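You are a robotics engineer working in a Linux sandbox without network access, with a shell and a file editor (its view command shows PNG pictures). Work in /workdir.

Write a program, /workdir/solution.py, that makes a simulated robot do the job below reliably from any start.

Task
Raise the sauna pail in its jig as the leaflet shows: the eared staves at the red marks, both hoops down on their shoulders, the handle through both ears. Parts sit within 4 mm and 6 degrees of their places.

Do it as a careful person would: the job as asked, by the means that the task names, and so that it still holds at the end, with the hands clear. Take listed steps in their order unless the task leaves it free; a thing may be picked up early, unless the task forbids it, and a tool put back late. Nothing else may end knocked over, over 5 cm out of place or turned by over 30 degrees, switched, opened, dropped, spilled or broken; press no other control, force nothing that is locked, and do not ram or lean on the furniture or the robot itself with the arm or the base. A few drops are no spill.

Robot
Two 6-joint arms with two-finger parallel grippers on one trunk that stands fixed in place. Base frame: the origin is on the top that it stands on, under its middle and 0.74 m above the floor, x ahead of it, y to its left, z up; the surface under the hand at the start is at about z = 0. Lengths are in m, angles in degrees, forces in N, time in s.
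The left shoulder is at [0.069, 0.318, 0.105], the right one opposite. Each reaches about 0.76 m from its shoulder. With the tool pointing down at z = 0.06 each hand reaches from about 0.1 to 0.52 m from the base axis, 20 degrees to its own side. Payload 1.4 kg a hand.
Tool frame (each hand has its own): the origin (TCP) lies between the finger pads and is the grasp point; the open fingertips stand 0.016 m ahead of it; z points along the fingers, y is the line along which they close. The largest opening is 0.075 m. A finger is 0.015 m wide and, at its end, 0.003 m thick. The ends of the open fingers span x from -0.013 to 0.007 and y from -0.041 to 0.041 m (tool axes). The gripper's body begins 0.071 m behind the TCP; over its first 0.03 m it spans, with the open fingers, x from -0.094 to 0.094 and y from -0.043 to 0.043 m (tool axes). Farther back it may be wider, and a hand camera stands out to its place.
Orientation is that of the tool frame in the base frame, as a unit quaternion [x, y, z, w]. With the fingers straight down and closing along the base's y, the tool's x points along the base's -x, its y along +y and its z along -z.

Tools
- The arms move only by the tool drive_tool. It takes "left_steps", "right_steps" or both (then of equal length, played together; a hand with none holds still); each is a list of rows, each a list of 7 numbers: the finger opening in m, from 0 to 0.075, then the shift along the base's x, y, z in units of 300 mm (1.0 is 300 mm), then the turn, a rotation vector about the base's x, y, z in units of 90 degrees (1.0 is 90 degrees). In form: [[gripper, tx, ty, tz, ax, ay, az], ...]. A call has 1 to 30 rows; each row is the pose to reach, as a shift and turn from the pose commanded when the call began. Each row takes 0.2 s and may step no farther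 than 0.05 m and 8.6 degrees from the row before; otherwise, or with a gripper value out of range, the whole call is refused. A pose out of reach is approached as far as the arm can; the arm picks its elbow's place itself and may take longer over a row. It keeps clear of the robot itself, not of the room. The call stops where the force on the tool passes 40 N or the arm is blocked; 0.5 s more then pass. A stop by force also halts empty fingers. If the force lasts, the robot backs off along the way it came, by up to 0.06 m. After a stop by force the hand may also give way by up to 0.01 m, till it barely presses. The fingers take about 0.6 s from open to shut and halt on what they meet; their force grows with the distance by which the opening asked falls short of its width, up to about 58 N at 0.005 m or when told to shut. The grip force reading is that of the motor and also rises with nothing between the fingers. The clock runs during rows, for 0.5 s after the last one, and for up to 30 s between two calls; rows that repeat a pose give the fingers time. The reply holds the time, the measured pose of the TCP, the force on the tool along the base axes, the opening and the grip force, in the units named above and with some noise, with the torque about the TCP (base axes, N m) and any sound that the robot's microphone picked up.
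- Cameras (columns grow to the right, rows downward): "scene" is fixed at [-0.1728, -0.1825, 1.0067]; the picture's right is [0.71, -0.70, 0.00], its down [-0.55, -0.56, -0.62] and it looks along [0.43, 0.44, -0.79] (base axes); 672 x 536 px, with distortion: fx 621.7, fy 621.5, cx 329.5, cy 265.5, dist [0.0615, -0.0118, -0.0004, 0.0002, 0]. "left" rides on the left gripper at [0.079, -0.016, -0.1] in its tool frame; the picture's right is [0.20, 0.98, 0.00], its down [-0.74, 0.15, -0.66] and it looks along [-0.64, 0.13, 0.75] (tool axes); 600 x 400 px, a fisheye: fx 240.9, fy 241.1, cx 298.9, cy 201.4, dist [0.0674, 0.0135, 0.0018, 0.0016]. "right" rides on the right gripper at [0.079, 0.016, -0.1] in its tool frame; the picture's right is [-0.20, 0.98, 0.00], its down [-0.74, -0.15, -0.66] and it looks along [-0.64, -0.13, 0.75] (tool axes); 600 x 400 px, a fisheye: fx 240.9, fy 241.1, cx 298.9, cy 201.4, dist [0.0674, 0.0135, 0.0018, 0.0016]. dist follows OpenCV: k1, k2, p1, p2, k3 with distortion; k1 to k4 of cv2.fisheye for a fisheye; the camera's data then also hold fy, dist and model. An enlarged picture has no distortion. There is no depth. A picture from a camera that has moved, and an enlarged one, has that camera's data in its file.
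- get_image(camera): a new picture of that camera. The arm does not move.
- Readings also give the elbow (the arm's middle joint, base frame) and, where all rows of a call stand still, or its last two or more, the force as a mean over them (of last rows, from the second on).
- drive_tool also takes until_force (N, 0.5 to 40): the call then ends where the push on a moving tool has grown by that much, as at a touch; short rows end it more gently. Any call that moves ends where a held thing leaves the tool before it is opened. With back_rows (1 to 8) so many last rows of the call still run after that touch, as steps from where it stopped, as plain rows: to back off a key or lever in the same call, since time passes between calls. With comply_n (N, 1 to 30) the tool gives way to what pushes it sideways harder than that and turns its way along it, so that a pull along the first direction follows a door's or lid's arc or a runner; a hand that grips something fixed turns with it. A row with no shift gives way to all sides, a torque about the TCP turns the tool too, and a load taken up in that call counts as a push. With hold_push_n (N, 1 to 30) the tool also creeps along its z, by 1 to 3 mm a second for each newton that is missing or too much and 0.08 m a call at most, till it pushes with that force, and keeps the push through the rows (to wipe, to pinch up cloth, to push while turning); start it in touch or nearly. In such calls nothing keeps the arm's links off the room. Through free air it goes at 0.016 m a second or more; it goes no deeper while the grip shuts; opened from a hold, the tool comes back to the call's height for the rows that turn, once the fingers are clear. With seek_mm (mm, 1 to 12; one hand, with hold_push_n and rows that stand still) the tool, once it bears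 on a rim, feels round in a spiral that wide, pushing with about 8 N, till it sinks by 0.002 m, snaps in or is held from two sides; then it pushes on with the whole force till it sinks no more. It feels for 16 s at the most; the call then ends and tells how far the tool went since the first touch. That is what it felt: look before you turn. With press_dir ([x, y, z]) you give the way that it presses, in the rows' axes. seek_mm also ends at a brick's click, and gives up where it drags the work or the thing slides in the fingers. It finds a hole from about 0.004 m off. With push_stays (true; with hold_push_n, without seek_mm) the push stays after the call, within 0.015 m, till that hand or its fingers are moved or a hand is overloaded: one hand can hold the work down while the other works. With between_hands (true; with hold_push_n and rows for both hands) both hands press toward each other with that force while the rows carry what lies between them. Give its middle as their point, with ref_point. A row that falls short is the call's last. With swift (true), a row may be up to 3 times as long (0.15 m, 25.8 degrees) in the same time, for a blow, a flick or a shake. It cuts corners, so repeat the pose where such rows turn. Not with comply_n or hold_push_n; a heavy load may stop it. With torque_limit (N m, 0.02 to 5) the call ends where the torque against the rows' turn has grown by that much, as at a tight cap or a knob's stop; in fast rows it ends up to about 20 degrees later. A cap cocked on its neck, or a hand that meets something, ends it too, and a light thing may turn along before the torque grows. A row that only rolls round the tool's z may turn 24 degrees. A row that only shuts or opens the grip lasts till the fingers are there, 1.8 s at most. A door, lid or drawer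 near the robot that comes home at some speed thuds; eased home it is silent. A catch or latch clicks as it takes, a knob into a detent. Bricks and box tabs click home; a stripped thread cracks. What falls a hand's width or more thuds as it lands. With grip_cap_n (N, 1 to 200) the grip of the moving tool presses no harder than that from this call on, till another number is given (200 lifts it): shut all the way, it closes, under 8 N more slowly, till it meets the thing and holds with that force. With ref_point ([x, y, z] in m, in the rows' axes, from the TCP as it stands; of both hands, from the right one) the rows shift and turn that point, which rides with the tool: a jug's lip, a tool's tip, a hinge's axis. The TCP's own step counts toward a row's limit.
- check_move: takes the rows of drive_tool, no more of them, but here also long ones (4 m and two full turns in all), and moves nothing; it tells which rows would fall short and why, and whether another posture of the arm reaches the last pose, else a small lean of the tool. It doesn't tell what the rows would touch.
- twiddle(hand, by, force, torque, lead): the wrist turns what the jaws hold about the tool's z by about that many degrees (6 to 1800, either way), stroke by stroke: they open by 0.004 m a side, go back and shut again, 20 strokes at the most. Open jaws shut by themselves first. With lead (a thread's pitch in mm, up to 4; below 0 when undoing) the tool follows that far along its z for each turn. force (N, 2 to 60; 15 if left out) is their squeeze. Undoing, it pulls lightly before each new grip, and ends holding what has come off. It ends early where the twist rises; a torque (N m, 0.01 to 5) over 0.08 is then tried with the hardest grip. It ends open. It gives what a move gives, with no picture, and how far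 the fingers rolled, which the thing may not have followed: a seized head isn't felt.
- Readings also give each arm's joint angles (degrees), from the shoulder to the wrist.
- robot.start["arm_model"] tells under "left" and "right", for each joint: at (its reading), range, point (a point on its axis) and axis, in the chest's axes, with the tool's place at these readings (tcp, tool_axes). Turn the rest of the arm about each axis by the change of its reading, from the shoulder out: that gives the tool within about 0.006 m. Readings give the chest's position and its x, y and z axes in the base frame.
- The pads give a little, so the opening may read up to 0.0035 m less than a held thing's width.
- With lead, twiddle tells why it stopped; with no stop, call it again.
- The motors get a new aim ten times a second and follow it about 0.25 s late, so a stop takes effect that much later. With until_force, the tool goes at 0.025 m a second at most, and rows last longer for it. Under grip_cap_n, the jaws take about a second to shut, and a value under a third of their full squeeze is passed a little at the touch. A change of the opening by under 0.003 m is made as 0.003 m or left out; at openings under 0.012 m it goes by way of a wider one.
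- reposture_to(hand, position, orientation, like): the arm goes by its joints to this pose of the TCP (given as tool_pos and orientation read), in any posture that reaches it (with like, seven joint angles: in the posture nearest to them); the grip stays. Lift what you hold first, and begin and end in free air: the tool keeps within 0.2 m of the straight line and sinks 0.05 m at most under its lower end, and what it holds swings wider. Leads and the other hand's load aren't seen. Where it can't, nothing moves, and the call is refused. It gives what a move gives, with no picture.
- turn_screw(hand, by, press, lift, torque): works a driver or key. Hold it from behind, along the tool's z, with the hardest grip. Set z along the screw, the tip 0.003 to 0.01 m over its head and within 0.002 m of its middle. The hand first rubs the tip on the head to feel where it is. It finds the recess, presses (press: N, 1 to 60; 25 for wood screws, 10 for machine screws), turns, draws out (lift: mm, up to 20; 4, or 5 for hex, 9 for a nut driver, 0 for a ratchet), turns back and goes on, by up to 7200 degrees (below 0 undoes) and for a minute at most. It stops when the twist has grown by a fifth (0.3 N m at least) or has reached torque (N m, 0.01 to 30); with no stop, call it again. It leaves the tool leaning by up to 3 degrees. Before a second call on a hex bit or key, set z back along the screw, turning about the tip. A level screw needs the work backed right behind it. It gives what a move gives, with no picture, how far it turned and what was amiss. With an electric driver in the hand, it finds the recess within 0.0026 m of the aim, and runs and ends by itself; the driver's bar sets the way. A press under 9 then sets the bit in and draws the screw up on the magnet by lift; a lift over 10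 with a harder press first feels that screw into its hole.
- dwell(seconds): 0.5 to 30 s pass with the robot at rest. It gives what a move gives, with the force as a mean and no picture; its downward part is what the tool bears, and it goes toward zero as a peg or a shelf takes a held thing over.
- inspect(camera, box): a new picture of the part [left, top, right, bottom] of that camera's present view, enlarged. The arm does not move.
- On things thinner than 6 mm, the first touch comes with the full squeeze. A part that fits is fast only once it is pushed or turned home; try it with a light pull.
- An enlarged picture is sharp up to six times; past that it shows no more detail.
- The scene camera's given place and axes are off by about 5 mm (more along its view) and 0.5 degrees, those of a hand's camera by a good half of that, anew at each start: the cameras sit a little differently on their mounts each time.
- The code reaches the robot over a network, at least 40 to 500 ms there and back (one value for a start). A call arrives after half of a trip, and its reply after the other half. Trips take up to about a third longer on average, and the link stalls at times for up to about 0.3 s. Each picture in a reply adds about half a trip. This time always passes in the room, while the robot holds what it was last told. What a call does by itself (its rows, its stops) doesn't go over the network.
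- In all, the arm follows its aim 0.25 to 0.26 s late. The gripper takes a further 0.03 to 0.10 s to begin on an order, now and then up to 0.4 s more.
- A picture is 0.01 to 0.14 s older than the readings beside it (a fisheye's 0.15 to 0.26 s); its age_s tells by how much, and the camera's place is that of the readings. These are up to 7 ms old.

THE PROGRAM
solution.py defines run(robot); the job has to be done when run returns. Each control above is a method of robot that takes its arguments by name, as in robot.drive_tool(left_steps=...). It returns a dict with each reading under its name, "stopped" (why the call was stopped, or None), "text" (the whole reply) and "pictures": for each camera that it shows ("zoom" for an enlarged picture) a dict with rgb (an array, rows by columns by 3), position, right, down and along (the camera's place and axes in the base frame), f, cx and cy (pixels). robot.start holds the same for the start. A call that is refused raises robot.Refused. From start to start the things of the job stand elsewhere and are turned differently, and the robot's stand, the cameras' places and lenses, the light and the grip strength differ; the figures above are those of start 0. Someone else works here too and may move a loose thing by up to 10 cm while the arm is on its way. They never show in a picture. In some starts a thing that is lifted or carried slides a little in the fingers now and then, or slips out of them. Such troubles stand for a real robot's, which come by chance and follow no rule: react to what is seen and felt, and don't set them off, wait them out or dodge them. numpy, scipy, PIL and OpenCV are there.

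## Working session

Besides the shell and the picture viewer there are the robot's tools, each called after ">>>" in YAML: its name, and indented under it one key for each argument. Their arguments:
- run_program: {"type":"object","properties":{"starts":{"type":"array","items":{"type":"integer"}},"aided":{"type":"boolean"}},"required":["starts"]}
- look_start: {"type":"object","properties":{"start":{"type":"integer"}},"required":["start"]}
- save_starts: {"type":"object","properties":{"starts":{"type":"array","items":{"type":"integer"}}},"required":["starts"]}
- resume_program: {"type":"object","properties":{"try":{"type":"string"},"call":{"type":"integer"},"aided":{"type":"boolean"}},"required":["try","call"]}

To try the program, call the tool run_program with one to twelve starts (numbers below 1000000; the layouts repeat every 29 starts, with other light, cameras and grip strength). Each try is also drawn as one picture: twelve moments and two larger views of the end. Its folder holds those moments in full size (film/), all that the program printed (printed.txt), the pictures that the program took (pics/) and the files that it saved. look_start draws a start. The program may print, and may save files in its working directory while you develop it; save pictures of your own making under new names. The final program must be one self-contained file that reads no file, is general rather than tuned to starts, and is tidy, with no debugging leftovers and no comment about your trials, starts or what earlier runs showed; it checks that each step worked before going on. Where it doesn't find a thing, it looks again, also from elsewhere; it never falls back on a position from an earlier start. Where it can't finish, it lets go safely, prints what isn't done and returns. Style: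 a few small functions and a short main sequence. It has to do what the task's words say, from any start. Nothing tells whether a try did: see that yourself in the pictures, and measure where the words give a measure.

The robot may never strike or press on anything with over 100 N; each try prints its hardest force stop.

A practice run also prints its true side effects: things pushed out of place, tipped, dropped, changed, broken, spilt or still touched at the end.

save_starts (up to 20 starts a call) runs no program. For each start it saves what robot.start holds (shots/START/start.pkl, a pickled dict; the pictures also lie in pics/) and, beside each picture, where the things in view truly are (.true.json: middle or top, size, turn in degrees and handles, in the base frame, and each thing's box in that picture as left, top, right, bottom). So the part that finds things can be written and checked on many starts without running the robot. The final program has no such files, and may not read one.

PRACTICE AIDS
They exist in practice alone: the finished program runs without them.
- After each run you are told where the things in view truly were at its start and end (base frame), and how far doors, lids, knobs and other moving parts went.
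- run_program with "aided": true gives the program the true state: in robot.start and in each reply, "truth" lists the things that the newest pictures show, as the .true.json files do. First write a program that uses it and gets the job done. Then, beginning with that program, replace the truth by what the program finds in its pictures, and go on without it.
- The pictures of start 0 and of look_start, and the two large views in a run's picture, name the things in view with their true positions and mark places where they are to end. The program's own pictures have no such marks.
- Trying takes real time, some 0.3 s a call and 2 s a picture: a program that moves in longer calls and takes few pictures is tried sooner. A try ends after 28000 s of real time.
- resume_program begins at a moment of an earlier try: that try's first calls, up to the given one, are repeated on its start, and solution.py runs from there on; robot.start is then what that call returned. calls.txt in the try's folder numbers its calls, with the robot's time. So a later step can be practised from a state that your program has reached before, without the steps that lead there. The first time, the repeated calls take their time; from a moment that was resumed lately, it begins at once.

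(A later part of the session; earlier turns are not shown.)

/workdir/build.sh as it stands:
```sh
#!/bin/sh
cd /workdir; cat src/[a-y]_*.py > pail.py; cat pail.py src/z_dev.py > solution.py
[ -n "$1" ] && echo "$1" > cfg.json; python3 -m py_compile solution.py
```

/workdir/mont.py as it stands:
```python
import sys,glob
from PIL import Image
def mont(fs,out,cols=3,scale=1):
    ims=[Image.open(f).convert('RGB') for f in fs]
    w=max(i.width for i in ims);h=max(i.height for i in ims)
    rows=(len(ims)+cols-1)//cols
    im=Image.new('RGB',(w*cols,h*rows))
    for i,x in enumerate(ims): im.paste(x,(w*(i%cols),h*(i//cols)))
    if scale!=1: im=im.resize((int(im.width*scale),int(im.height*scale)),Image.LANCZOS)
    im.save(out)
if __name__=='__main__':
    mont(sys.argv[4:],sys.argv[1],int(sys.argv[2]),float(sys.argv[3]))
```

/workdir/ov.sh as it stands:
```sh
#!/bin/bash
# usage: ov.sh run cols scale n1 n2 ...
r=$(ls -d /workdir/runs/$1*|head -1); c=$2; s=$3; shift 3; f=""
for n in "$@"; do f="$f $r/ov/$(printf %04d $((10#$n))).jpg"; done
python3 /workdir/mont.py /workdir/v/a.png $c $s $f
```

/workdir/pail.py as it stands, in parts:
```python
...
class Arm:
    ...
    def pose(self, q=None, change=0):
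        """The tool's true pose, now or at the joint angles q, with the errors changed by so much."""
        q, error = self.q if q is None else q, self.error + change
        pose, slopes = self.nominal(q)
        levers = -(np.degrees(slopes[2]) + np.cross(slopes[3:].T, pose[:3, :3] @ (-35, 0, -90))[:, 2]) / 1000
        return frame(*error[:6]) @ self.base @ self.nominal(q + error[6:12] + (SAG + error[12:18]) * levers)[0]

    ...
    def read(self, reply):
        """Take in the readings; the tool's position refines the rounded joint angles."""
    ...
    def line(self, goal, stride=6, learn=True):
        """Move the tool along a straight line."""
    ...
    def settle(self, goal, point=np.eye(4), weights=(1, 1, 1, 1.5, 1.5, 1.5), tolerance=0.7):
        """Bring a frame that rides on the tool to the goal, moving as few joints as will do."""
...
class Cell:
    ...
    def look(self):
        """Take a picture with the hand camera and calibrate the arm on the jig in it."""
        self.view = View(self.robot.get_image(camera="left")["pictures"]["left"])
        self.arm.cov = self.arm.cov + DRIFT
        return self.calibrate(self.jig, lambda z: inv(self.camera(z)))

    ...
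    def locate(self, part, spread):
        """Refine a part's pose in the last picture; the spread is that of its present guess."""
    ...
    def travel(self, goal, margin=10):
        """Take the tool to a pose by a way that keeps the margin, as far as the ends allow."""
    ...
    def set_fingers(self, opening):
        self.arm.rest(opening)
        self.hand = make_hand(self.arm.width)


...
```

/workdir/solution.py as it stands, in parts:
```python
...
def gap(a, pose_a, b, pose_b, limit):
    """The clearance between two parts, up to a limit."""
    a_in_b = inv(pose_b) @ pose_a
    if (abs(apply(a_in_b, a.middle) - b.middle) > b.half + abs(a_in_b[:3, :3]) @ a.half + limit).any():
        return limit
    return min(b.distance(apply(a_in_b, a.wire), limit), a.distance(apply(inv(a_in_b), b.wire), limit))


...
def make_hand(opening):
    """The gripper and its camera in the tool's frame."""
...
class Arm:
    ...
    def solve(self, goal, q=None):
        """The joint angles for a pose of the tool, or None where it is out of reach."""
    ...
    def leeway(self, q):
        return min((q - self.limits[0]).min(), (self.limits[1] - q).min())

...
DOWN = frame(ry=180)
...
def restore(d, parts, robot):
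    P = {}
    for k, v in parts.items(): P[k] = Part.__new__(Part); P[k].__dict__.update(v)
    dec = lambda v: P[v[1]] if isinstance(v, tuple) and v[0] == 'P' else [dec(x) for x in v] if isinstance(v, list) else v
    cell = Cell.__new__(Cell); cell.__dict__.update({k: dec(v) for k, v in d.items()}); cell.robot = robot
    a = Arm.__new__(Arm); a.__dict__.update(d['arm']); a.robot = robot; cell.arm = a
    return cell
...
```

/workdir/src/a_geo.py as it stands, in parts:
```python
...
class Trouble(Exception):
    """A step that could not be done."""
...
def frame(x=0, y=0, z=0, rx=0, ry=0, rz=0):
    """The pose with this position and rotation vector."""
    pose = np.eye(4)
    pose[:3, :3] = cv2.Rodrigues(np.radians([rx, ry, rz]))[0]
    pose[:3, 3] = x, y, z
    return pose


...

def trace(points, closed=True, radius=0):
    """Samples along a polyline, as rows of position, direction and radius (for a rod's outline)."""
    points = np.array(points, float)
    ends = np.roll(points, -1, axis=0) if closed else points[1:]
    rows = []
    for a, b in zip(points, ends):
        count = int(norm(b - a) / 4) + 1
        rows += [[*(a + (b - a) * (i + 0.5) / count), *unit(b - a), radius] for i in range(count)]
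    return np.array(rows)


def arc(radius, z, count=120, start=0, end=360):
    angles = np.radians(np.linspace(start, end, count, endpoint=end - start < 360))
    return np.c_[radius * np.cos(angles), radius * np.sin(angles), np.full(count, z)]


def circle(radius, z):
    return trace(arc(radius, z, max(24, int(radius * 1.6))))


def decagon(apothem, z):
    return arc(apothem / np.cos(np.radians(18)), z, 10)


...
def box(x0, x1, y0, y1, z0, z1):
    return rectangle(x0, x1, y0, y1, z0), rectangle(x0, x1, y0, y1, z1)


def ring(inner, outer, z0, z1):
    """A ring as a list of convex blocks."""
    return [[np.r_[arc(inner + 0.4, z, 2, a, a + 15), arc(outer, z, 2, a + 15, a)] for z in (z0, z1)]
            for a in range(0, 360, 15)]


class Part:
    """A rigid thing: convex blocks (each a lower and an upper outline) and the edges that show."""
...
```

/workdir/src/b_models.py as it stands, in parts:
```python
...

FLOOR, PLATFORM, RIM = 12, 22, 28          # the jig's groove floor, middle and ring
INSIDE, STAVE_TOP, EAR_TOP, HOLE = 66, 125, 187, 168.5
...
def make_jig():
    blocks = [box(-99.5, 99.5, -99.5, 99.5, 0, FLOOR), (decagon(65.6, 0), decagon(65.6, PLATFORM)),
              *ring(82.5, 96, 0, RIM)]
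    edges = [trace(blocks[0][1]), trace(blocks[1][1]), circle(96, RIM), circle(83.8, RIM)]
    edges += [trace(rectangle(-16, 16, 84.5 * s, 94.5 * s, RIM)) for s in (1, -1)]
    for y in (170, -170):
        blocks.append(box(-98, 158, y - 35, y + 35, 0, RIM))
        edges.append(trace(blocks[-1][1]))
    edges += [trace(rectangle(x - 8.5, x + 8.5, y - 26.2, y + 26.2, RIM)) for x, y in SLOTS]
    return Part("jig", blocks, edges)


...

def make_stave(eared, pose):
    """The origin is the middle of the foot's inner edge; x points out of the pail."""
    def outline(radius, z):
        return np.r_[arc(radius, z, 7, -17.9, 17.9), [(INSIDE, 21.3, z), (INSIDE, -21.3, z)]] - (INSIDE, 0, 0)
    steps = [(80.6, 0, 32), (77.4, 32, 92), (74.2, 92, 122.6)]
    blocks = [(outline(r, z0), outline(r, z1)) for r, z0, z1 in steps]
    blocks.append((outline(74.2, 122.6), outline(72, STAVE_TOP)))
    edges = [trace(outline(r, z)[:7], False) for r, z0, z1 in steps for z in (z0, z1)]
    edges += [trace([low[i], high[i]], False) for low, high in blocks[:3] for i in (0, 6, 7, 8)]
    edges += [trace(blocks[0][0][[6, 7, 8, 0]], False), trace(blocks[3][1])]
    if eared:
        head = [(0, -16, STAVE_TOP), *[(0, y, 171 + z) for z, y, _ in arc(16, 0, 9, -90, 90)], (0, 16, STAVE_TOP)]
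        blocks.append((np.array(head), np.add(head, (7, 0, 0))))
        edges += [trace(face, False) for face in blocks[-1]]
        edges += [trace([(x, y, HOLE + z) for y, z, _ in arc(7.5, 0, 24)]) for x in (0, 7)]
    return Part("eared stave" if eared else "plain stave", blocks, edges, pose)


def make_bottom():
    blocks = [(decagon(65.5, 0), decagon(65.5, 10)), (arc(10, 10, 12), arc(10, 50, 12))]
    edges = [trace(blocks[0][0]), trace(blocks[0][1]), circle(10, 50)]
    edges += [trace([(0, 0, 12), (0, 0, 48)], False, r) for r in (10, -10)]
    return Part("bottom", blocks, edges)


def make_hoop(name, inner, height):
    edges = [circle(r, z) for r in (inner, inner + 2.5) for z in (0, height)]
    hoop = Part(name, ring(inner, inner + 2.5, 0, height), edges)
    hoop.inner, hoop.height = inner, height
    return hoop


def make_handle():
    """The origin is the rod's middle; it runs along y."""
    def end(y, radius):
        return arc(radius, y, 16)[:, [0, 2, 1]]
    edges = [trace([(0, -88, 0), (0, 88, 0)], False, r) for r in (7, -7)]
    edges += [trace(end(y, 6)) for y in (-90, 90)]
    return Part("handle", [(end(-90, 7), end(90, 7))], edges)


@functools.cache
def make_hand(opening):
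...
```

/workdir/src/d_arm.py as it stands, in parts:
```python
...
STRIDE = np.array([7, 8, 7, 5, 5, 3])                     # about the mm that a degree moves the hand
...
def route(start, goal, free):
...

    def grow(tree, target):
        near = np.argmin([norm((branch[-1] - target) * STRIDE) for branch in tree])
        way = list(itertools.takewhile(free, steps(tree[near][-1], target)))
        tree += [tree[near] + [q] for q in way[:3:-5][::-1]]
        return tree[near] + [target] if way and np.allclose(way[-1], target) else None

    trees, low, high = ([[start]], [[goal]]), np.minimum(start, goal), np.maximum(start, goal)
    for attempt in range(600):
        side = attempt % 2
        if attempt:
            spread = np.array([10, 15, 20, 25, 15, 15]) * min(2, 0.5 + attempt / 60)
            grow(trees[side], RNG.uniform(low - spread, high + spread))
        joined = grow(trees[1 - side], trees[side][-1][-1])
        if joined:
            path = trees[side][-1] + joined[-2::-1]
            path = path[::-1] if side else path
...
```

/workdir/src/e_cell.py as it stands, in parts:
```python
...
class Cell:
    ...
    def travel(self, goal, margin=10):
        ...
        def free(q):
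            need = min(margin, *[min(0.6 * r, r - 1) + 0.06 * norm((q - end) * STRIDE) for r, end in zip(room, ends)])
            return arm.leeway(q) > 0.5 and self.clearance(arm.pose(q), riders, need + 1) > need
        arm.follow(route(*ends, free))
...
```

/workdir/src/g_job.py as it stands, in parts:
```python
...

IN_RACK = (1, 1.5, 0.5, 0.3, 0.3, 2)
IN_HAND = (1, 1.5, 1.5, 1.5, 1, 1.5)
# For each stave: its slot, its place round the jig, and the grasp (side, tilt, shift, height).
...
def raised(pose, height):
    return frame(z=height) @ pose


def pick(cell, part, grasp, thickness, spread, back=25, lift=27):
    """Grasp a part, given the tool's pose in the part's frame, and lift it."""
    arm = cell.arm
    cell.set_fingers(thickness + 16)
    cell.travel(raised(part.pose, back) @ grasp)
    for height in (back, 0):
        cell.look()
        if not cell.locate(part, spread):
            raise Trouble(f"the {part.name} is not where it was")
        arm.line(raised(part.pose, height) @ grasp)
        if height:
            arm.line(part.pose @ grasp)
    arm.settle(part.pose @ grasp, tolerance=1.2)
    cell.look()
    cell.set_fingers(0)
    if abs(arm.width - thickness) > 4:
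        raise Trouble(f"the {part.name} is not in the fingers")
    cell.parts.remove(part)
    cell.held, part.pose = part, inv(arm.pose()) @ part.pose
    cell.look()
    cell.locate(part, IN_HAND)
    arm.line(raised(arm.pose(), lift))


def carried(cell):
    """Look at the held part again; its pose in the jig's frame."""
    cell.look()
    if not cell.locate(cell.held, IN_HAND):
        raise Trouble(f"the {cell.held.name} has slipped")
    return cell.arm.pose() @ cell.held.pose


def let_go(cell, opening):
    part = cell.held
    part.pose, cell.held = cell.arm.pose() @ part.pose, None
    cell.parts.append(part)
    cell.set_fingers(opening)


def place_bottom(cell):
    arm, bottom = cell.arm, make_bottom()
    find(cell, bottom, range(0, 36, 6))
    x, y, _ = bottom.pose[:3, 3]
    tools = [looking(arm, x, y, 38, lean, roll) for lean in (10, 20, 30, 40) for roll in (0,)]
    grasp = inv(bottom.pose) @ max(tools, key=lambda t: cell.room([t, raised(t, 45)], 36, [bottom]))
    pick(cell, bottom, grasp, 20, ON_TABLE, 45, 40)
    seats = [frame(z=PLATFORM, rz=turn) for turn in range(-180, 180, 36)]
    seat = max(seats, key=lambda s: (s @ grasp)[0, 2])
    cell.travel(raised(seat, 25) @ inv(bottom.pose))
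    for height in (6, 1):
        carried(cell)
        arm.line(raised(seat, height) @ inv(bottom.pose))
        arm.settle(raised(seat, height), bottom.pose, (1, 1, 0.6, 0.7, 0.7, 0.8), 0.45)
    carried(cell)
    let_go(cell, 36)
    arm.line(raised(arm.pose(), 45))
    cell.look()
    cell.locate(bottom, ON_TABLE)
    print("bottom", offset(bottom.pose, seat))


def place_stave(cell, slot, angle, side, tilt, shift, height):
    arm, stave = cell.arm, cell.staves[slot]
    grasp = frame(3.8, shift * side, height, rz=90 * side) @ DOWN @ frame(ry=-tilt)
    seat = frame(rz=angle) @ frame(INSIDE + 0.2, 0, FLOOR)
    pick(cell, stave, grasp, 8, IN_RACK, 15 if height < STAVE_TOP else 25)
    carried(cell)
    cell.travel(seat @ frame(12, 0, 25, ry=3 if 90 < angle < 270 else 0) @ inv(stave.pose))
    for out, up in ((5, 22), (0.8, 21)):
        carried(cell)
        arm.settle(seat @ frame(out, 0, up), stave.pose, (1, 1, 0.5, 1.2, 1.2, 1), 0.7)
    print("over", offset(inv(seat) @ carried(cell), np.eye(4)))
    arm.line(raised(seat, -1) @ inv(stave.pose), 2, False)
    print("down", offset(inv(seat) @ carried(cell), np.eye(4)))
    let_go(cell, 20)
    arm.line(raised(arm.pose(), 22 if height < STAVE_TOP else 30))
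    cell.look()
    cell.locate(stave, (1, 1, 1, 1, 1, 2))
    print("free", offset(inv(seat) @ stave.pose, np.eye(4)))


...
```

View /workdir/v/a.png

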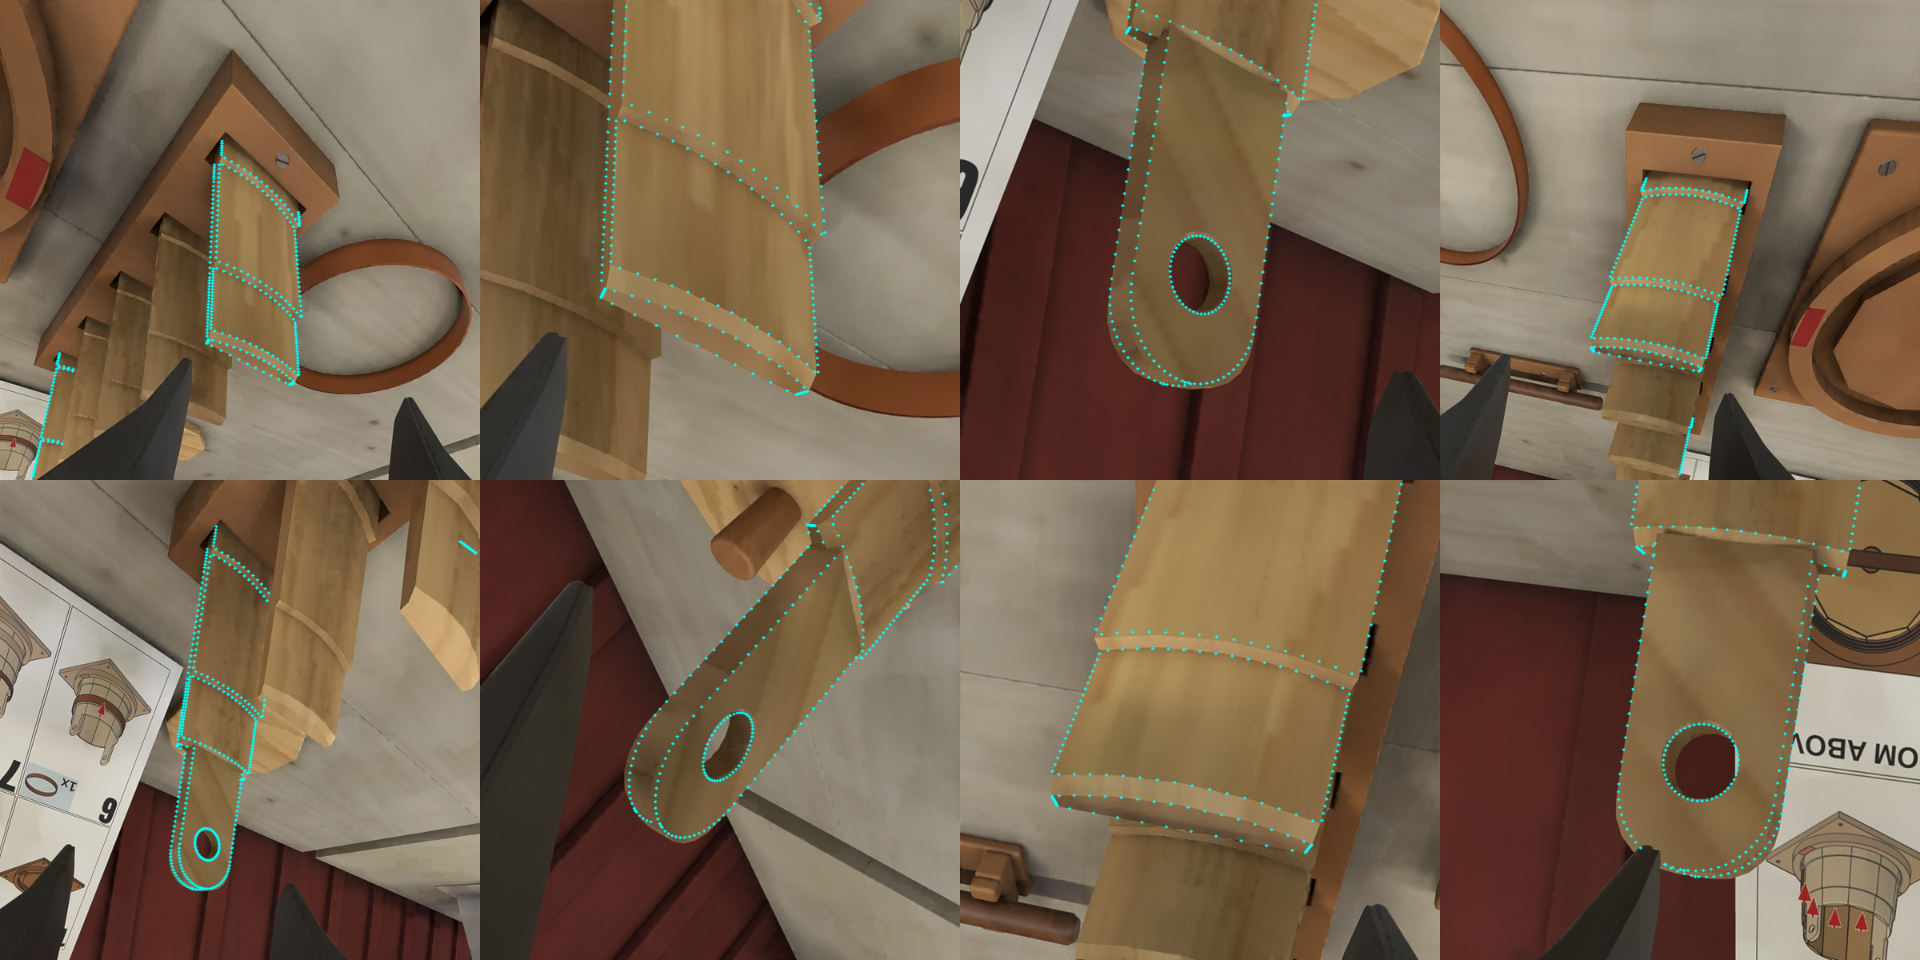

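```bash
cd /workdir; python3 - <<'EOF'
s=open('src/b_models.py').read()
a=s.index('FLOOR, PLATFORM'); b=s.index('SLOTS =')
s=s[:a]+'''FLOOR, PLATFORM, RIM = 10.7, 21, 27        # the jig's groove floor, middle and ring
INSIDE, STAVE_TOP, HOLE = 66, 125, 168.3   # a stave's inner face, top and ear hole
'''+s[b:]
s=s.replace("box(-99.5, 99.5, -99.5, 99.5, 0, FLOOR)","box(-100, 100, -100, 100, 0, FLOOR)").replace("circle(83.8, RIM)","circle(83.55, RIM)").replace("94.5 * s","94.65 * s")
a=s.index('def make_stave'); b=s.index('@functools.cache')
s=s[:a]+'''def make_stave(eared, pose):
    """The origin is the middle of the foot's inner edge; x points out of the pail."""
    def outline(radius, z, inner=INSIDE):
        flat = [(inner, 0.321 * inner, z), (inner, -0.321 * inner, z)]
        return np.r_[arc(radius, z, 7, -17.83, 17.83), flat] - (INSIDE, 0, 0)
    steps = [(80.75, 2, 32.2), (77.7, 32.2, 92), (74.15, 92, 122.5)]
    blocks = [(outline(r, z0), outline(r, z1)) for r, z0, z1 in steps]
    blocks += [(outline(78.75, 0, INSIDE + 2), blocks[0][0]), (blocks[2][1], outline(71.9, STAVE_TOP))]
    edges = [trace(cut[:7], False) for block in blocks[:3] for cut in block]
    edges += [trace([low[i], high[i]], False) for low, high in blocks[:3] for i in (0, 6, 7, 8)]
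    edges += [trace(blocks[0][0][7:], False), trace(blocks[4][1])]
    edges += [trace(cut[side], False, spacing=1) for cut in (blocks[3][0], blocks[4][1]) for side in ([6, 7], [8, 0])]
    if eared:
        head = [(0, -16, STAVE_TOP), *[(0, y, 174 + z) for z, y, _ in arc(16, 0, 11, -90, 90)], (0, 16, STAVE_TOP)]
        blocks.append((np.array(head), np.add(head, (7, 0, 0))))
        edges += [trace(face[side], False) for face in blocks[-1] for side in (slice(2), slice(-2, None))]
        edges += [trace([(x, y, HOLE + z) for y, z, _ in arc(7.65, 0, 24)]) for x in (0, 7)]
    return Part("eared stave" if eared else "plain stave", blocks, edges, pose)


def make_bottom():
    blocks = [(decagon(65.6, 0), decagon(65.6, 11.5)), (arc(11.2, 11.5, 12), arc(11.2, 48.5, 12))]
    edges = [trace(blocks[0][0]), trace(blocks[0][1])]
    edges += [trace([(0, 0, 13), (0, 0, 46)], False, r, spacing=2) for r in (11.2, -11.2)]
    return Part("bottom", blocks, edges)


def make_hoop(name, inner, height):
    edges = [circle(r, z) for r in (inner, inner + 1.8) for z in (0, height)]
    hoop = Part(name, ring(inner, inner + 1.8, 0, height), edges)
    hoop.inner, hoop.height = inner, height
    return hoop


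def make_handle():
    """The origin is the rod's middle; it runs along y."""
    def end(y, radius):
        return arc(radius, y, 16)[:, [0, 2, 1]]
    edges = [trace([(0, -88, 0), (0, 88, 0)], False, r) for r in (7, -7)]
    edges += [trace(end(y, 5.1)) for y in (-90, 90)]
    return Part("handle", [(end(-90, 7), end(90, 7))], edges)


'''+s[b:]
open('src/b_models.py','w').write(s)
s=open('src/a_geo.py').read()
s=s.replace("def trace(points, closed=True, radius=0):","def trace(points, closed=True, radius=0, spacing=4):").replace("int(norm(b - a) / 4) + 1","int(norm(b - a) / spacing) + 1")
open('src/a_geo.py','w').write(s)
s=open('src/g_job.py').read()
a=s.index('def pick'); b=s.index('def let_go')
s=s[:a]+'''def pick(cell, part, grasp, thickness, spread, back=25, lift=27):
    """Grasp a part, given the tool's pose in the part's frame, and lift it."""
    arm = cell.arm
    cell.set_fingers(thickness + 16)
    cell.travel(raised(part.pose, back) @ grasp)
    cell.look()
    if not cell.locate(part, spread):
        raise Trouble(f"the {part.name} is not where it was")
    arm.line(raised(part.pose, back) @ grasp)
    arm.line(part.pose @ grasp)
    arm.settle(part.pose @ grasp, tolerance=1.2)
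    cell.look()
    cell.locate(part, spread)
    cell.set_fingers(0)
    if abs(arm.width - thickness) > 4:
        raise Trouble(f"the {part.name} is not in the fingers")
    cell.look()
    cell.parts.remove(part)
    cell.held, cell.grip = part, inv(arm.pose()) @ part.pose
    part.pose = cell.grip
    cell.locate(part, IN_HAND)
    arm.line(raised(arm.pose(), lift))


def carried(cell):
    """Look at the held part again; its pose in the jig's frame."""
    cell.look()
    cell.held.pose = cell.grip
    cell.locate(cell.held, SLIPPED)
    cell.held.pose = cell.grip
    if not cell.locate(cell.held, IN_HAND):
        raise Trouble(f"the {cell.held.name} has slipped")
    return cell.arm.pose() @ cell.held.pose


'''+s[b:]
s=s.replace("IN_RACK = (1, 1.5, 0.5, 0.3, 0.3, 2)\nIN_HAND = (1, 1.5, 1.5, 1.5, 1, 1.5)","IN_RACK = (1, 1.2, 0.3, 0.1, 0.2, 2)\nIN_HAND = (1.5, 0.3, 0.3, 0.15, 1, 2)\nSLIPPED = (1.5, 3, 3, 2, 1, 2)")
s=s.replace("pick(cell, bottom, grasp, 20,","pick(cell, bottom, grasp, 22,")
s=s.replace("((5, 22), (0.8, 21))","((5, 22), (1.2, 20))")
open('src/g_job.py','w').write(s)
EOF
./build.sh '{"keep":1,"stop":6}'
```

```text
(no output)
```

>>> run_program:
  starts: [10]

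```text
start 10: the program ran to its end; ended at 102 s after 55 calls; force stops 0; side effects: none; picture: runs/015_start10/film.png
truly, at the start (base frame, m): pail bottom middle [0.575, 0.64, 0.025], turned -85.0 degrees; plain stave middle [0.226, 0.52, 0.069], turned -90.0 degrees; plain stave middle [0.278, 0.52, 0.069], turned -90.0 degrees; plain stave middle [0.33, 0.52, 0.069], turned -90.0 degrees; plain stave middle [0.382, 0.52, 0.069], turned -90.0 degrees; eared stave middle [0.434, 0.519, 0.1], turned -90.0 degrees; plain stave middle [0.226, 0.18, 0.069], turned -90.0 degrees; plain stave middle [0.278, 0.18, 0.069], turned -90.0 degrees; plain stave middle [0.33, 0.18, 0.069], turned -90.0 degrees; plain stave middle [0.382, 0.18, 0.069], turned -90.0 degrees; eared stave middle [0.434, 0.18, 0.1], turned -90.0 degrees; broad hoop middle [0.265, 0.672, 0.011], turned -87.0 degrees; narrow hoop middle [0.231, 0.0, 0.007], turned -75.0 degrees; pail handle middle [0.44, 0.025, 0.027], turned -90.0 degrees; new leather middle [0.3, -0.365, 0.008], turned -90.0 degrees; new leather middle [0.25, -0.44, 0.008], turned -90.0 degrees
truly, at the end (base frame, m): pail bottom middle [0.301, 0.35, 0.047], turned -126.0 degrees; plain stave middle [0.226, 0.52, 0.069], turned -90.0 degrees; plain stave middle [0.278, 0.52, 0.069], turned -90.0 degrees; plain stave middle [0.33, 0.52, 0.069], turned -90.0 degrees; plain stave middle [0.382, 0.52, 0.069], turned -90.0 degrees; eared stave middle [0.434, 0.519, 0.1], turned -90.0 degrees; plain stave middle [0.226, 0.18, 0.069], turned -90.0 degrees; plain stave middle [0.278, 0.18, 0.069], turned -90.0 degrees; plain stave middle [0.33, 0.18, 0.069], turned -90.0 degrees; plain stave middle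 [0.382, 0.18, 0.069], turned -90.0 degrees; eared stave middle [0.434, 0.18, 0.1], turned -90.0 degrees; broad hoop middle [0.265, 0.672, 0.011], turned -87.0 degrees; narrow hoop middle [0.231, 0.0, 0.007], turned -75.0 degrees; pail handle middle [0.44, 0.025, 0.027], turned -90.0 degrees; new leather middle [0.3, -0.365, 0.008], turned -90.0 degrees; new leather middle [0.25, -0.44, 0.008], turned -90.0 degrees
0.09]
   [7] hand 0.96 n52 [ 0.01  0.01  0.11 -0.01 -0.    0.  ]
   route 34 rows 0.0s
   [10] jig 0.79 n696 [ 0.07 -0.37 -0.11 -0.1   0.05 -0.1 ]
   [10] hand 1.00 n52 [-0.05 -0.04  0.1   0.    0.01 -0.02]
== 1 the bottom: call 10, 38s
   route 31 rows 0.0s
   [13] jig 0.00 n0 [0. 0. 0. 0. 0. 0.]
   [13] bottom 0.76 n199 [-0.37 -0.04 -2.13 -0.09  0.13 -0.9 ]
   [13] bottom 0.24 n128 [ 4.9  -9.62 -0.51 -0.01  0.01  0.57]
   [13] bottom 0.34 n140 [-2.83 -0.8  -0.17 -0.01  0.03 -0.88]
   route 29 rows 0.4s
   [16] jig 0.00 n0 [0. 0. 0. 0. 0. 0.]
   [16] bottom 0.72 n137 [ 0.91 -0.38 -0.71 -0.03 -0.15  0.54]
   settle 0.39 in 10
   [29] jig 0.00 n0 [0. 0. 0. 0. 0. 0.]
   [29] bottom 0.76 n176 [ 0.85  0.11  0.57  0.13 -0.19 -0.18]
   [31] jig 0.00 n0 [0. 0. 0. 0. 0. 0.]
   [31] bottom 0.80 n164 [ 0.22 -0.18  0.04  0.02 -0.04 -0.2 ]
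   route 73 rows 0.8s
   [36] jig 0.89 n474 [-0.11 -0.08 -0.46 -0.   -0.05 -0.08]
   [36] bottom 0.70 n163 [-0.1  -0.44  0.29 -0.07  0.02 -0.22]
   [36] bottom 0.71 n163 [-0.02 -0.35  0.21 -0.03 -0.02 -0.21]
   settle 0.30 in 5
   [43] jig 0.84 n573 [-0.33 -0.27 -0.29 -0.09  0.08 -0.03]
   [43] bottom 0.66 n169 [ 0.37 -0.15  0.23  0.43 -0.45 -0.19]
   [43] bottom 0.65 n163 [ 0.36 -0.12  0.13  0.17 -0.46 -0.08]
   settle 0.36 in 6
   [51] jig 0.82 n596 [ 0.54  0.17  0.25  0.05 -0.17 -0.  ]
   [51] bottom 0.69 n163 [ 0.58 -0.15  0.34  0.36 -0.93 -0.09]
   [51] bottom 0.65 n163 [ 0.6  -0.13  0.26  0.18 -0.93 -0.01]
   [54] jig 0.91 n561 [-0.24 -0.04 -0.29 -0.    0.05 -0.05]
   [54] bottom 0.64 n127 [-0.19 -0.08 -1.32 -0.23  0.27 -0.1 ]
bottom [ 0.89  0.23  0.77 -0.13 -0.25  0.24]
== 2 the stave at 90 degrees: call 54, 148s
call 55
Traceback (most recent call last):
  File "solution.py", line 877, in run
    step(cell, *args)
    ~~~~^^^^^^^^^^^^^
  File "solution.py", line 776, in place_stave
    pick(cell, stave, grasp, 8, IN_RACK, 15 if height < STAVE_TOP else 25)
    ~~~~^^^^^^^^^^^^^^^^^^^^^^^^^^^^^^^^^^^^^^^^^^^^^^^^^^^^^^^^^^^^^^^^^^
  File "solution.py", line 712, in pick
    cell.travel(raised(part.pose, back) @ grasp)
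    ~~~~~~~~~~~^^^^^^^^^^^^^^^^^^^^^^^^^^^^^^^^^
  File "solution.py", line 631, in travel
    arm.follow(route(*ends, free))
               ~~~~~^^^^^^^^^^^^^
  File "solution.py", line 840, in route
    t = time.time(); r = _route(a, b, free)
                         ~~~~~~^^^^^^^^^^^^
  File "solution.py", line 531, in route
    raise Trouble("no free way was found")
<run_path>.Trouble: no free way was found
```

```bash
cd /workdir; cat > t_ck.py <<'EOF'
import sys,pickle
import solution as S
from solution import *
def load(p):
    k,n,d,parts=pickle.load(open(p,'rb'));return restore(d,parts,None)
EOF
cat > t1.py <<'EOF'
from t_ck import *
c=load('runs/015_start10/ck02.pkl');a=c.arm
print(a.q,a.leeway(a.q),a.pose()[:3,3])
st=c.staves[4];side,tilt,shift,height=-1,38,4,145
g=frame(3.8, shift * side, height, rz=90 * side) @ DOWN @ frame(ry=-tilt)
G=raised(st.pose,25)@g;q=a.solve(G);print(q,a.leeway(q));print(a.limits)
h=make_hand(24)
for P in (a.pose(),G): print([(p.name,round(gap(h,P,p,p.pose,20),1)) for p in c.parts])
EOF
python3 t1.py; ./ov.sh 015 2 0.8 29 36 51 54
```

```text
[-17.91 -31.62 136.48  37.68  75.41 -23.41] 38.52366527717626 [  2.68   1.46 110.15]
[-21.56  28.1   59.81  75.88 127.07  60.44] 12.122647346994057
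[[-148.  -88.    2.  -88.    2. -118.]
 [ 173.  118.  175.   88.  178.  118.]]
[('jig', 20), ('plain stave', 20), ('plain stave', 20), ('plain stave', 20), ('plain stave', 20), ('eared stave', 20), ('plain stave', 20), ('plain stave', 20), ('plain stave', 20), ('plain stave', 20), ('eared stave', 20), ('leaflet', 20), ('shoulder', np.float64(19.2)), ('bottom', np.float64(17.5))]
[('jig', 20), ('plain stave', 20), ('plain stave', 20), ('plain stave', 20), ('plain stave', 20), ('eared stave', np.float64(8.2)), ('plain stave', 20), ('plain stave', 20), ('plain stave', 20), ('plain stave', 20), ('eared stave', 20), ('leaflet', 20), ('shoulder', 20), ('bottom', 20)]
```

View /workdir/v/a.png

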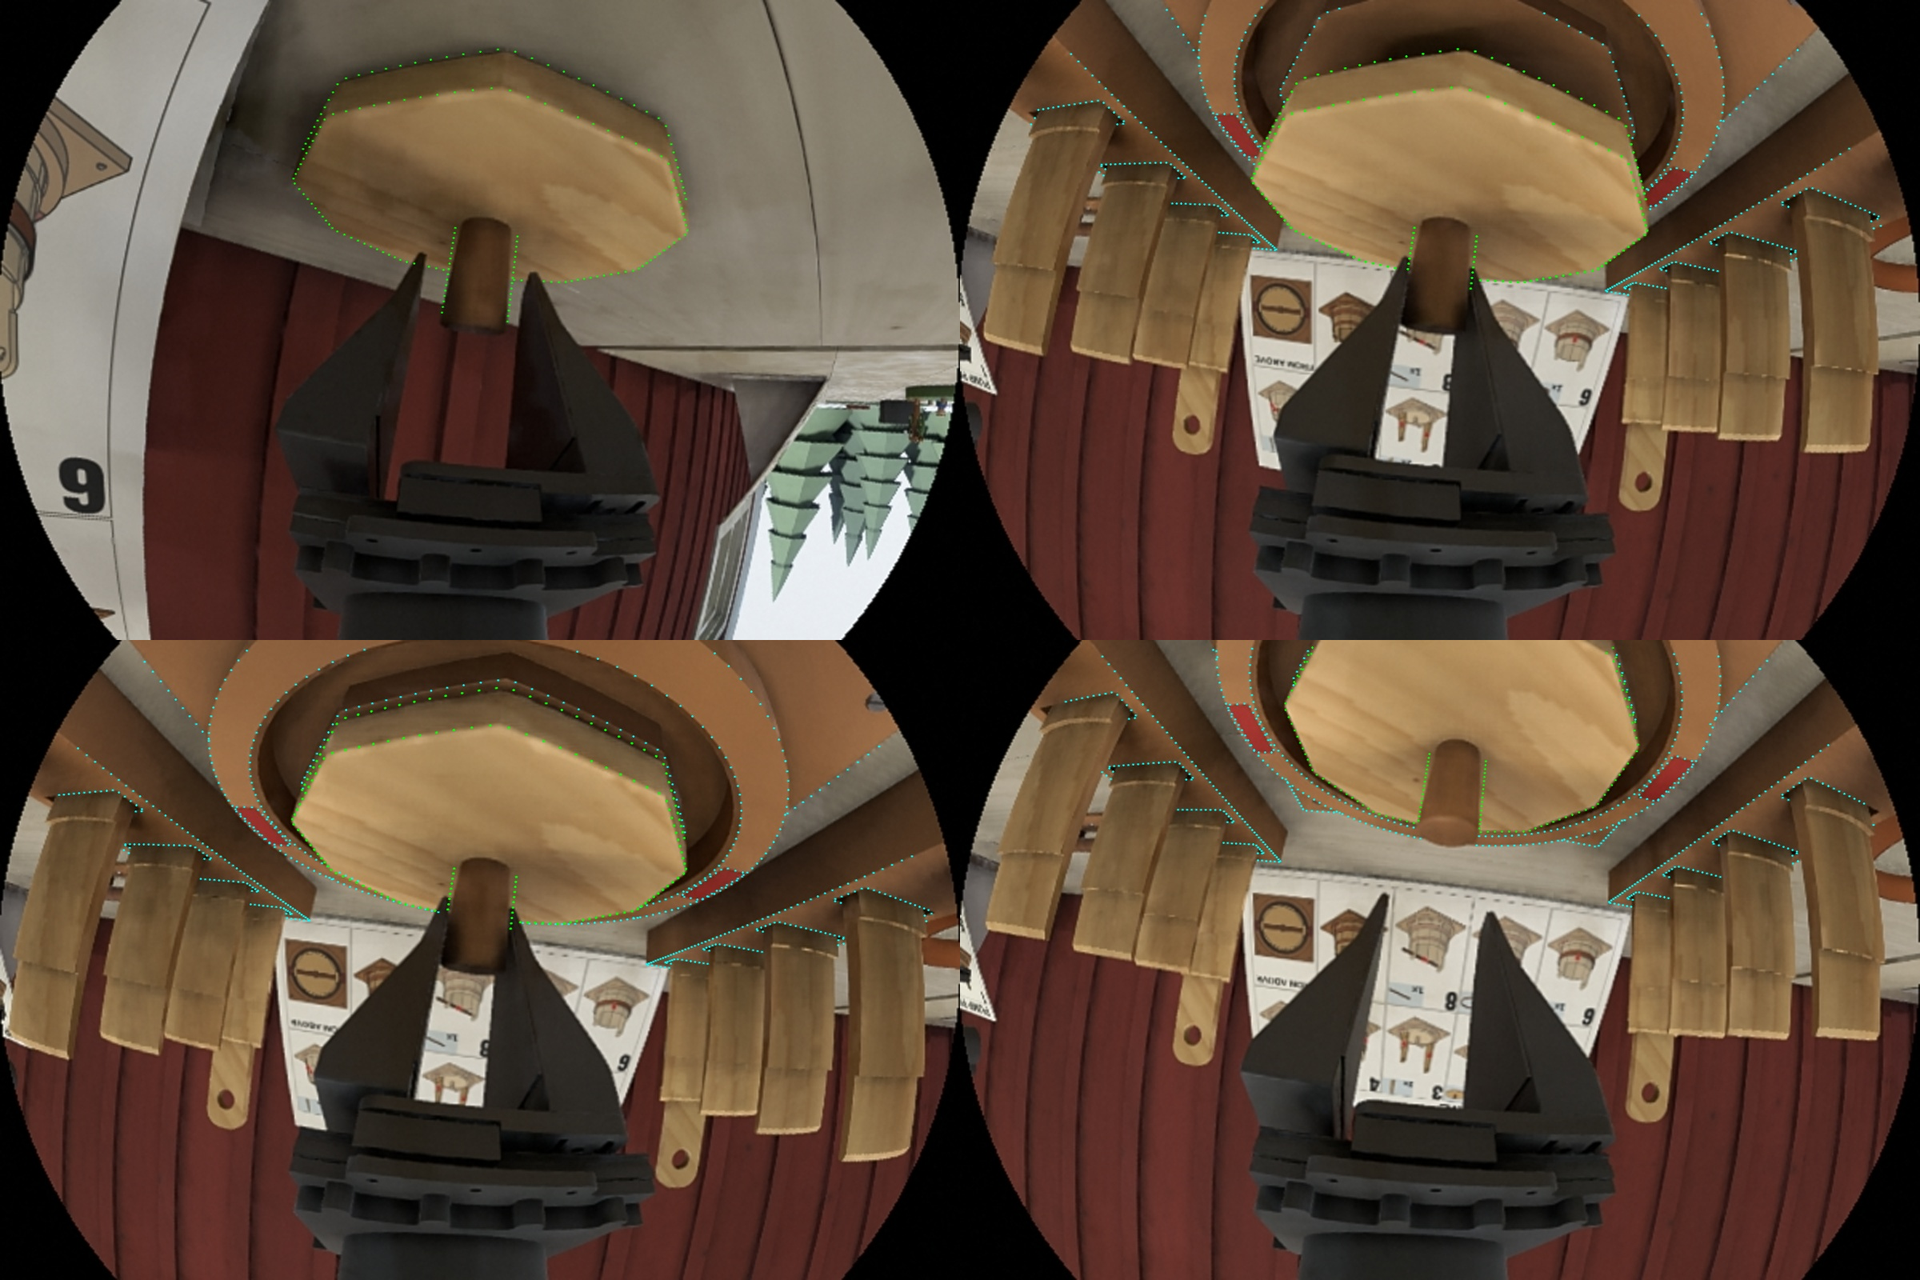

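```bash
cd /workdir; python3 - <<'EOF'
s=open('src/d_arm.py').read()
s=s.replace("tree += [tree[near] + [q] for q in way[:3:-5][::-1]]","tree += [tree[near] + [q] for q in way[:0:-5][::-1]]")
s=s.replace("for attempt in range(600):","for attempt in range(1500):")
open('src/d_arm.py','w').write(s)
s=open('src/e_cell.py').read()
s=s.replace("""            need = min(margin, *[min(0.6 * r, r - 1) + 0.06 * norm((q - end) * STRIDE) for r, end in zip(room, ends)])
""","""            away = [max(0, norm((q - end) * STRIDE) - 40) for end in ends]
            need = min(margin, *[min(0.6 * r, r - 1) + 0.1 * d for r, d in zip(room, away)])
""")
open('src/e_cell.py','w').write(s)
s=open('src/b_models.py').read()
s=s.replace("for r in (11.2, -11.2)","for r in (10.7, -10.7)")
open('src/b_models.py','w').write(s)
s=open('src/g_job.py').read()
s=s.replace("frame(z=PLATFORM, rz=turn)","frame(z=PLATFORM + 1, rz=turn)").replace("frame(INSIDE + 0.2, 0, FLOOR)","frame(INSIDE + 0.2, 0, FLOOR + 1)")
s=s.replace("""    cell.set_fingers(0)
""","""    cell.set_fingers(0)
    print("width", arm.width)
""")
open('src/g_job.py','w').write(s)
EOF
./build.sh '{"keep":1,"stop":6,"resume":"/workdir/runs/015_start10/ck02.pkl"}'
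cat >> t1.py <<'EOF'
import time
a.follow=lambda p:None
for i in range(5): c.travel(G)
EOF
python3 t1.py
```

```text
[-17.91 -31.62 136.48  37.68  75.41 -23.41] 38.52366527717626 [  2.68   1.46 110.15]
[-21.56  28.1   59.81  75.88 127.07  60.44] 12.122647346994057
[[-148.  -88.    2.  -88.    2. -118.]
 [ 173.  118.  175.   88.  178.  118.]]
[('jig', 20), ('plain stave', 20), ('plain stave', 20), ('plain stave', 20), ('plain stave', 20), ('eared stave', 20), ('plain stave', 20), ('plain stave', 20), ('plain stave', 20), ('plain stave', 20), ('eared stave', 20), ('leaflet', 20), ('shoulder', np.float64(19.2)), ('bottom', np.float64(17.5))]
[('jig', 20), ('plain stave', 20), ('plain stave', 20), ('plain stave', 20), ('plain stave', 20), ('eared stave', np.float64(8.2)), ('plain stave', 20), ('plain stave', 20), ('plain stave', 20), ('plain stave', 20), ('eared stave', 20), ('leaflet', 20), ('shoulder', 20), ('bottom', 20)]
   route 55 rows 0.6s
   route 57 rows 0.7s
   route 53 rows 0.4s
   route 56 rows 0.8s
   route 53 rows 0.7s
```

>>> resume_program:
  try: "015_start10"
  call: 54

```text
start 10: the program ran to its end; ended at 279 s after 111 calls; force stops 0; side effects: pail stave6 is still touched; picture: runs/016_start10/film.png
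truly, at the start (base frame, m): pail bottom middle [0.575, 0.64, 0.025], turned -85.0 degrees; plain stave middle [0.226, 0.52, 0.069], turned -90.0 degrees; plain stave middle [0.278, 0.52, 0.069], turned -90.0 degrees; plain stave middle [0.33, 0.52, 0.069], turned -90.0 degrees; plain stave middle [0.382, 0.52, 0.069], turned -90.0 degrees; eared stave middle [0.434, 0.519, 0.1], turned -90.0 degrees; plain stave middle [0.226, 0.18, 0.069], turned -90.0 degrees; plain stave middle [0.278, 0.18, 0.069], turned -90.0 degrees; plain stave middle [0.33, 0.18, 0.069], turned -90.0 degrees; plain stave middle [0.382, 0.18, 0.069], turned -90.0 degrees; eared stave middle [0.434, 0.18, 0.1], turned -90.0 degrees; broad hoop middle [0.265, 0.672, 0.011], turned -87.0 degrees; narrow hoop middle [0.231, 0.0, 0.007], turned -75.0 degrees; pail handle middle [0.44, 0.025, 0.027], turned -90.0 degrees; new leather middle [0.3, -0.365, 0.008], turned -90.0 degrees; new leather middle [0.25, -0.44, 0.008], turned -90.0 degrees
truly, at the end (base frame, m): pail bottom middle [0.301, 0.35, 0.047], turned -126.0 degrees; plain stave middle [0.259, 0.41, 0.075], turned -144.0 degrees; plain stave middle [0.278, 0.52, 0.069], turned -90.0 degrees; plain stave middle [0.33, 0.52, 0.069], turned -90.0 degrees; plain stave middle [0.382, 0.52, 0.069], turned -90.0 degrees; eared stave middle [0.304, 0.424, 0.106], turned 178.0 degrees; plain stave middle [0.226, 0.18, 0.069], turned -90.0 degrees; plain stave middle [0.255, 0.286, 0.096], turned -35.0 degrees; plain stave middle [0.33, 0.18, 0.069], turned -90.0 degrees; plain stave middle [0.382, 0.18, 0.069], turned -90.0 degrees; eared stave middle [0.3, 0.277, 0.106], turned 1.0 degrees; broad hoop middle [0.265, 0.672, 0.011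], turned -87.0 degrees; narrow hoop middle [0.231, 0.0, 0.007], turned -75.0 degrees; pail handle middle [0.44, 0.025, 0.027], turned -90.0 degrees; new leather middle [0.3, -0.365, 0.008], turned -90.0 degrees; new leather middle [0.25, -0.44, 0.008], turned -90.0 degrees
tave 0.69 n171 [-0.97 -2.44 -0.09 -0.28  0.43 -0.7 ]
   [131] plain stave 0.69 n173 [-1.24  0.06  0.02  0.01  0.49 -0.39]
   settle 0.54 in 1
   [133] jig 0.84 n321 [ 0.24 -0.3  -0.06 -0.12 -0.02 -0.22]
   [133] plain stave 0.74 n152 [-1.33 -2.3   0.39 -1.57  0.28 -1.39]
   [133] plain stave 0.74 n172 [-1.37 -0.1   0.08  0.02  0.47 -0.69]
   settle 0.66 in 3
   [137] jig 0.83 n320 [ 0.04  0.19 -0.05  0.03  0.04  0.07]
   [137] plain stave 0.76 n140 [-1.6  -2.05  0.29 -0.44  0.4  -2.03]
   [137] plain stave 0.73 n142 [-1.62 -0.15  0.2   0.04  0.46 -1.31]
over [ 1.79  0.07 20.28  0.32  0.16 -0.5 ]
   [139] jig 0.87 n344 [ 0.11  0.06  0.19 -0.01 -0.06  0.02]
   [139] plain stave 0.61 n156 [-1.34 -1.62  0.12  0.21  0.35 -1.67]
   [139] plain stave 0.63 n162 [-1.23 -0.13  0.18  0.04  0.3  -0.84]
down [-0.08  0.13  0.64 -0.39 -0.02  0.45]
   [142] jig 0.82 n333 [-0.07  0.23 -0.26  0.04  0.11  0.01]
   [142] plain stave 0.71 n163 [-0.14  0.35 -0.33  0.54 -0.15 -0.03]
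free [-0.22  0.47  0.31  0.15 -0.17  0.42]
== 5 the stave at 234 degrees: call 142, 274s
   route 44 rows 0.9s
   [146] jig 0.83 n95 [-0.83 -0.22 -0.2   0.18  0.24 -0.05]
   [146] plain stave 0.63 n154 [ 0.26 -1.33 -0.42  0.03 -0.01  0.19]
   settle 0.57 in 1
   [150] jig 0.83 n113 [ 0.16 -0.25  0.15 -0.05  0.02 -0.01]
   [150] plain stave 0.63 n153 [ 0.04  0.07 -0.15 -0.01  0.01 -0.07]
width 6.8
   [152] jig 0.80 n112 [-0.06 -0.14  0.24 -0.03  0.01 -0.03]
   [152] plain stave 0.74 n135 [-0.19  0.02  0.04 -0.02  0.58  0.56]
   [154] jig 0.88 n80 [ 0.24  0.11  0.01  0.   -0.07  0.03]
   [154] plain stave 0.74 n162 [-0.34  0.01 -1.03 -1.46  0.47  0.76]
   [154] plain stave 0.71 n163 [-0.37  0.09  0.05 -0.03  0.65  0.82]
   route 22 rows 0.0s
   [156] jig 0.87 n382 [ 0.18  0.12  0.03  0.07 -0.05  0.  ]
   [156] plain stave 0.72 n165 [-0.42  1.39 -1.2  -1.39  0.48  0.26]
   [156] plain stave 0.70 n163 [-0.49  0.08  0.12 -0.03  0.89  0.13]
   settle 0.57 in 8
   [165] jig 0.86 n393 [-0.11 -0.03 -0.29  0.01  0.15 -0.01]
   [165] plain stave 0.61 n165 [-0.71  0.82  0.15  0.01  0.64  1.02]
   [165] plain stave 0.59 n166 [-0.72  0.23  0.23 -0.03  0.64  1.21]
call 165
Traceback (most recent call last):
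  File "solution.py", line 879, in run
    step(cell, *args)
    ~~~~^^^^^^^^^^^^^
  File "solution.py", line 782, in place_stave
    carried(cell)
    ~~~~~~~^^^^^^
  File "solution.py", line 741, in carried
    raise Trouble(f"the {cell.held.name} has slipped")
<run_path>.Trouble: the plain stave has slipped
```

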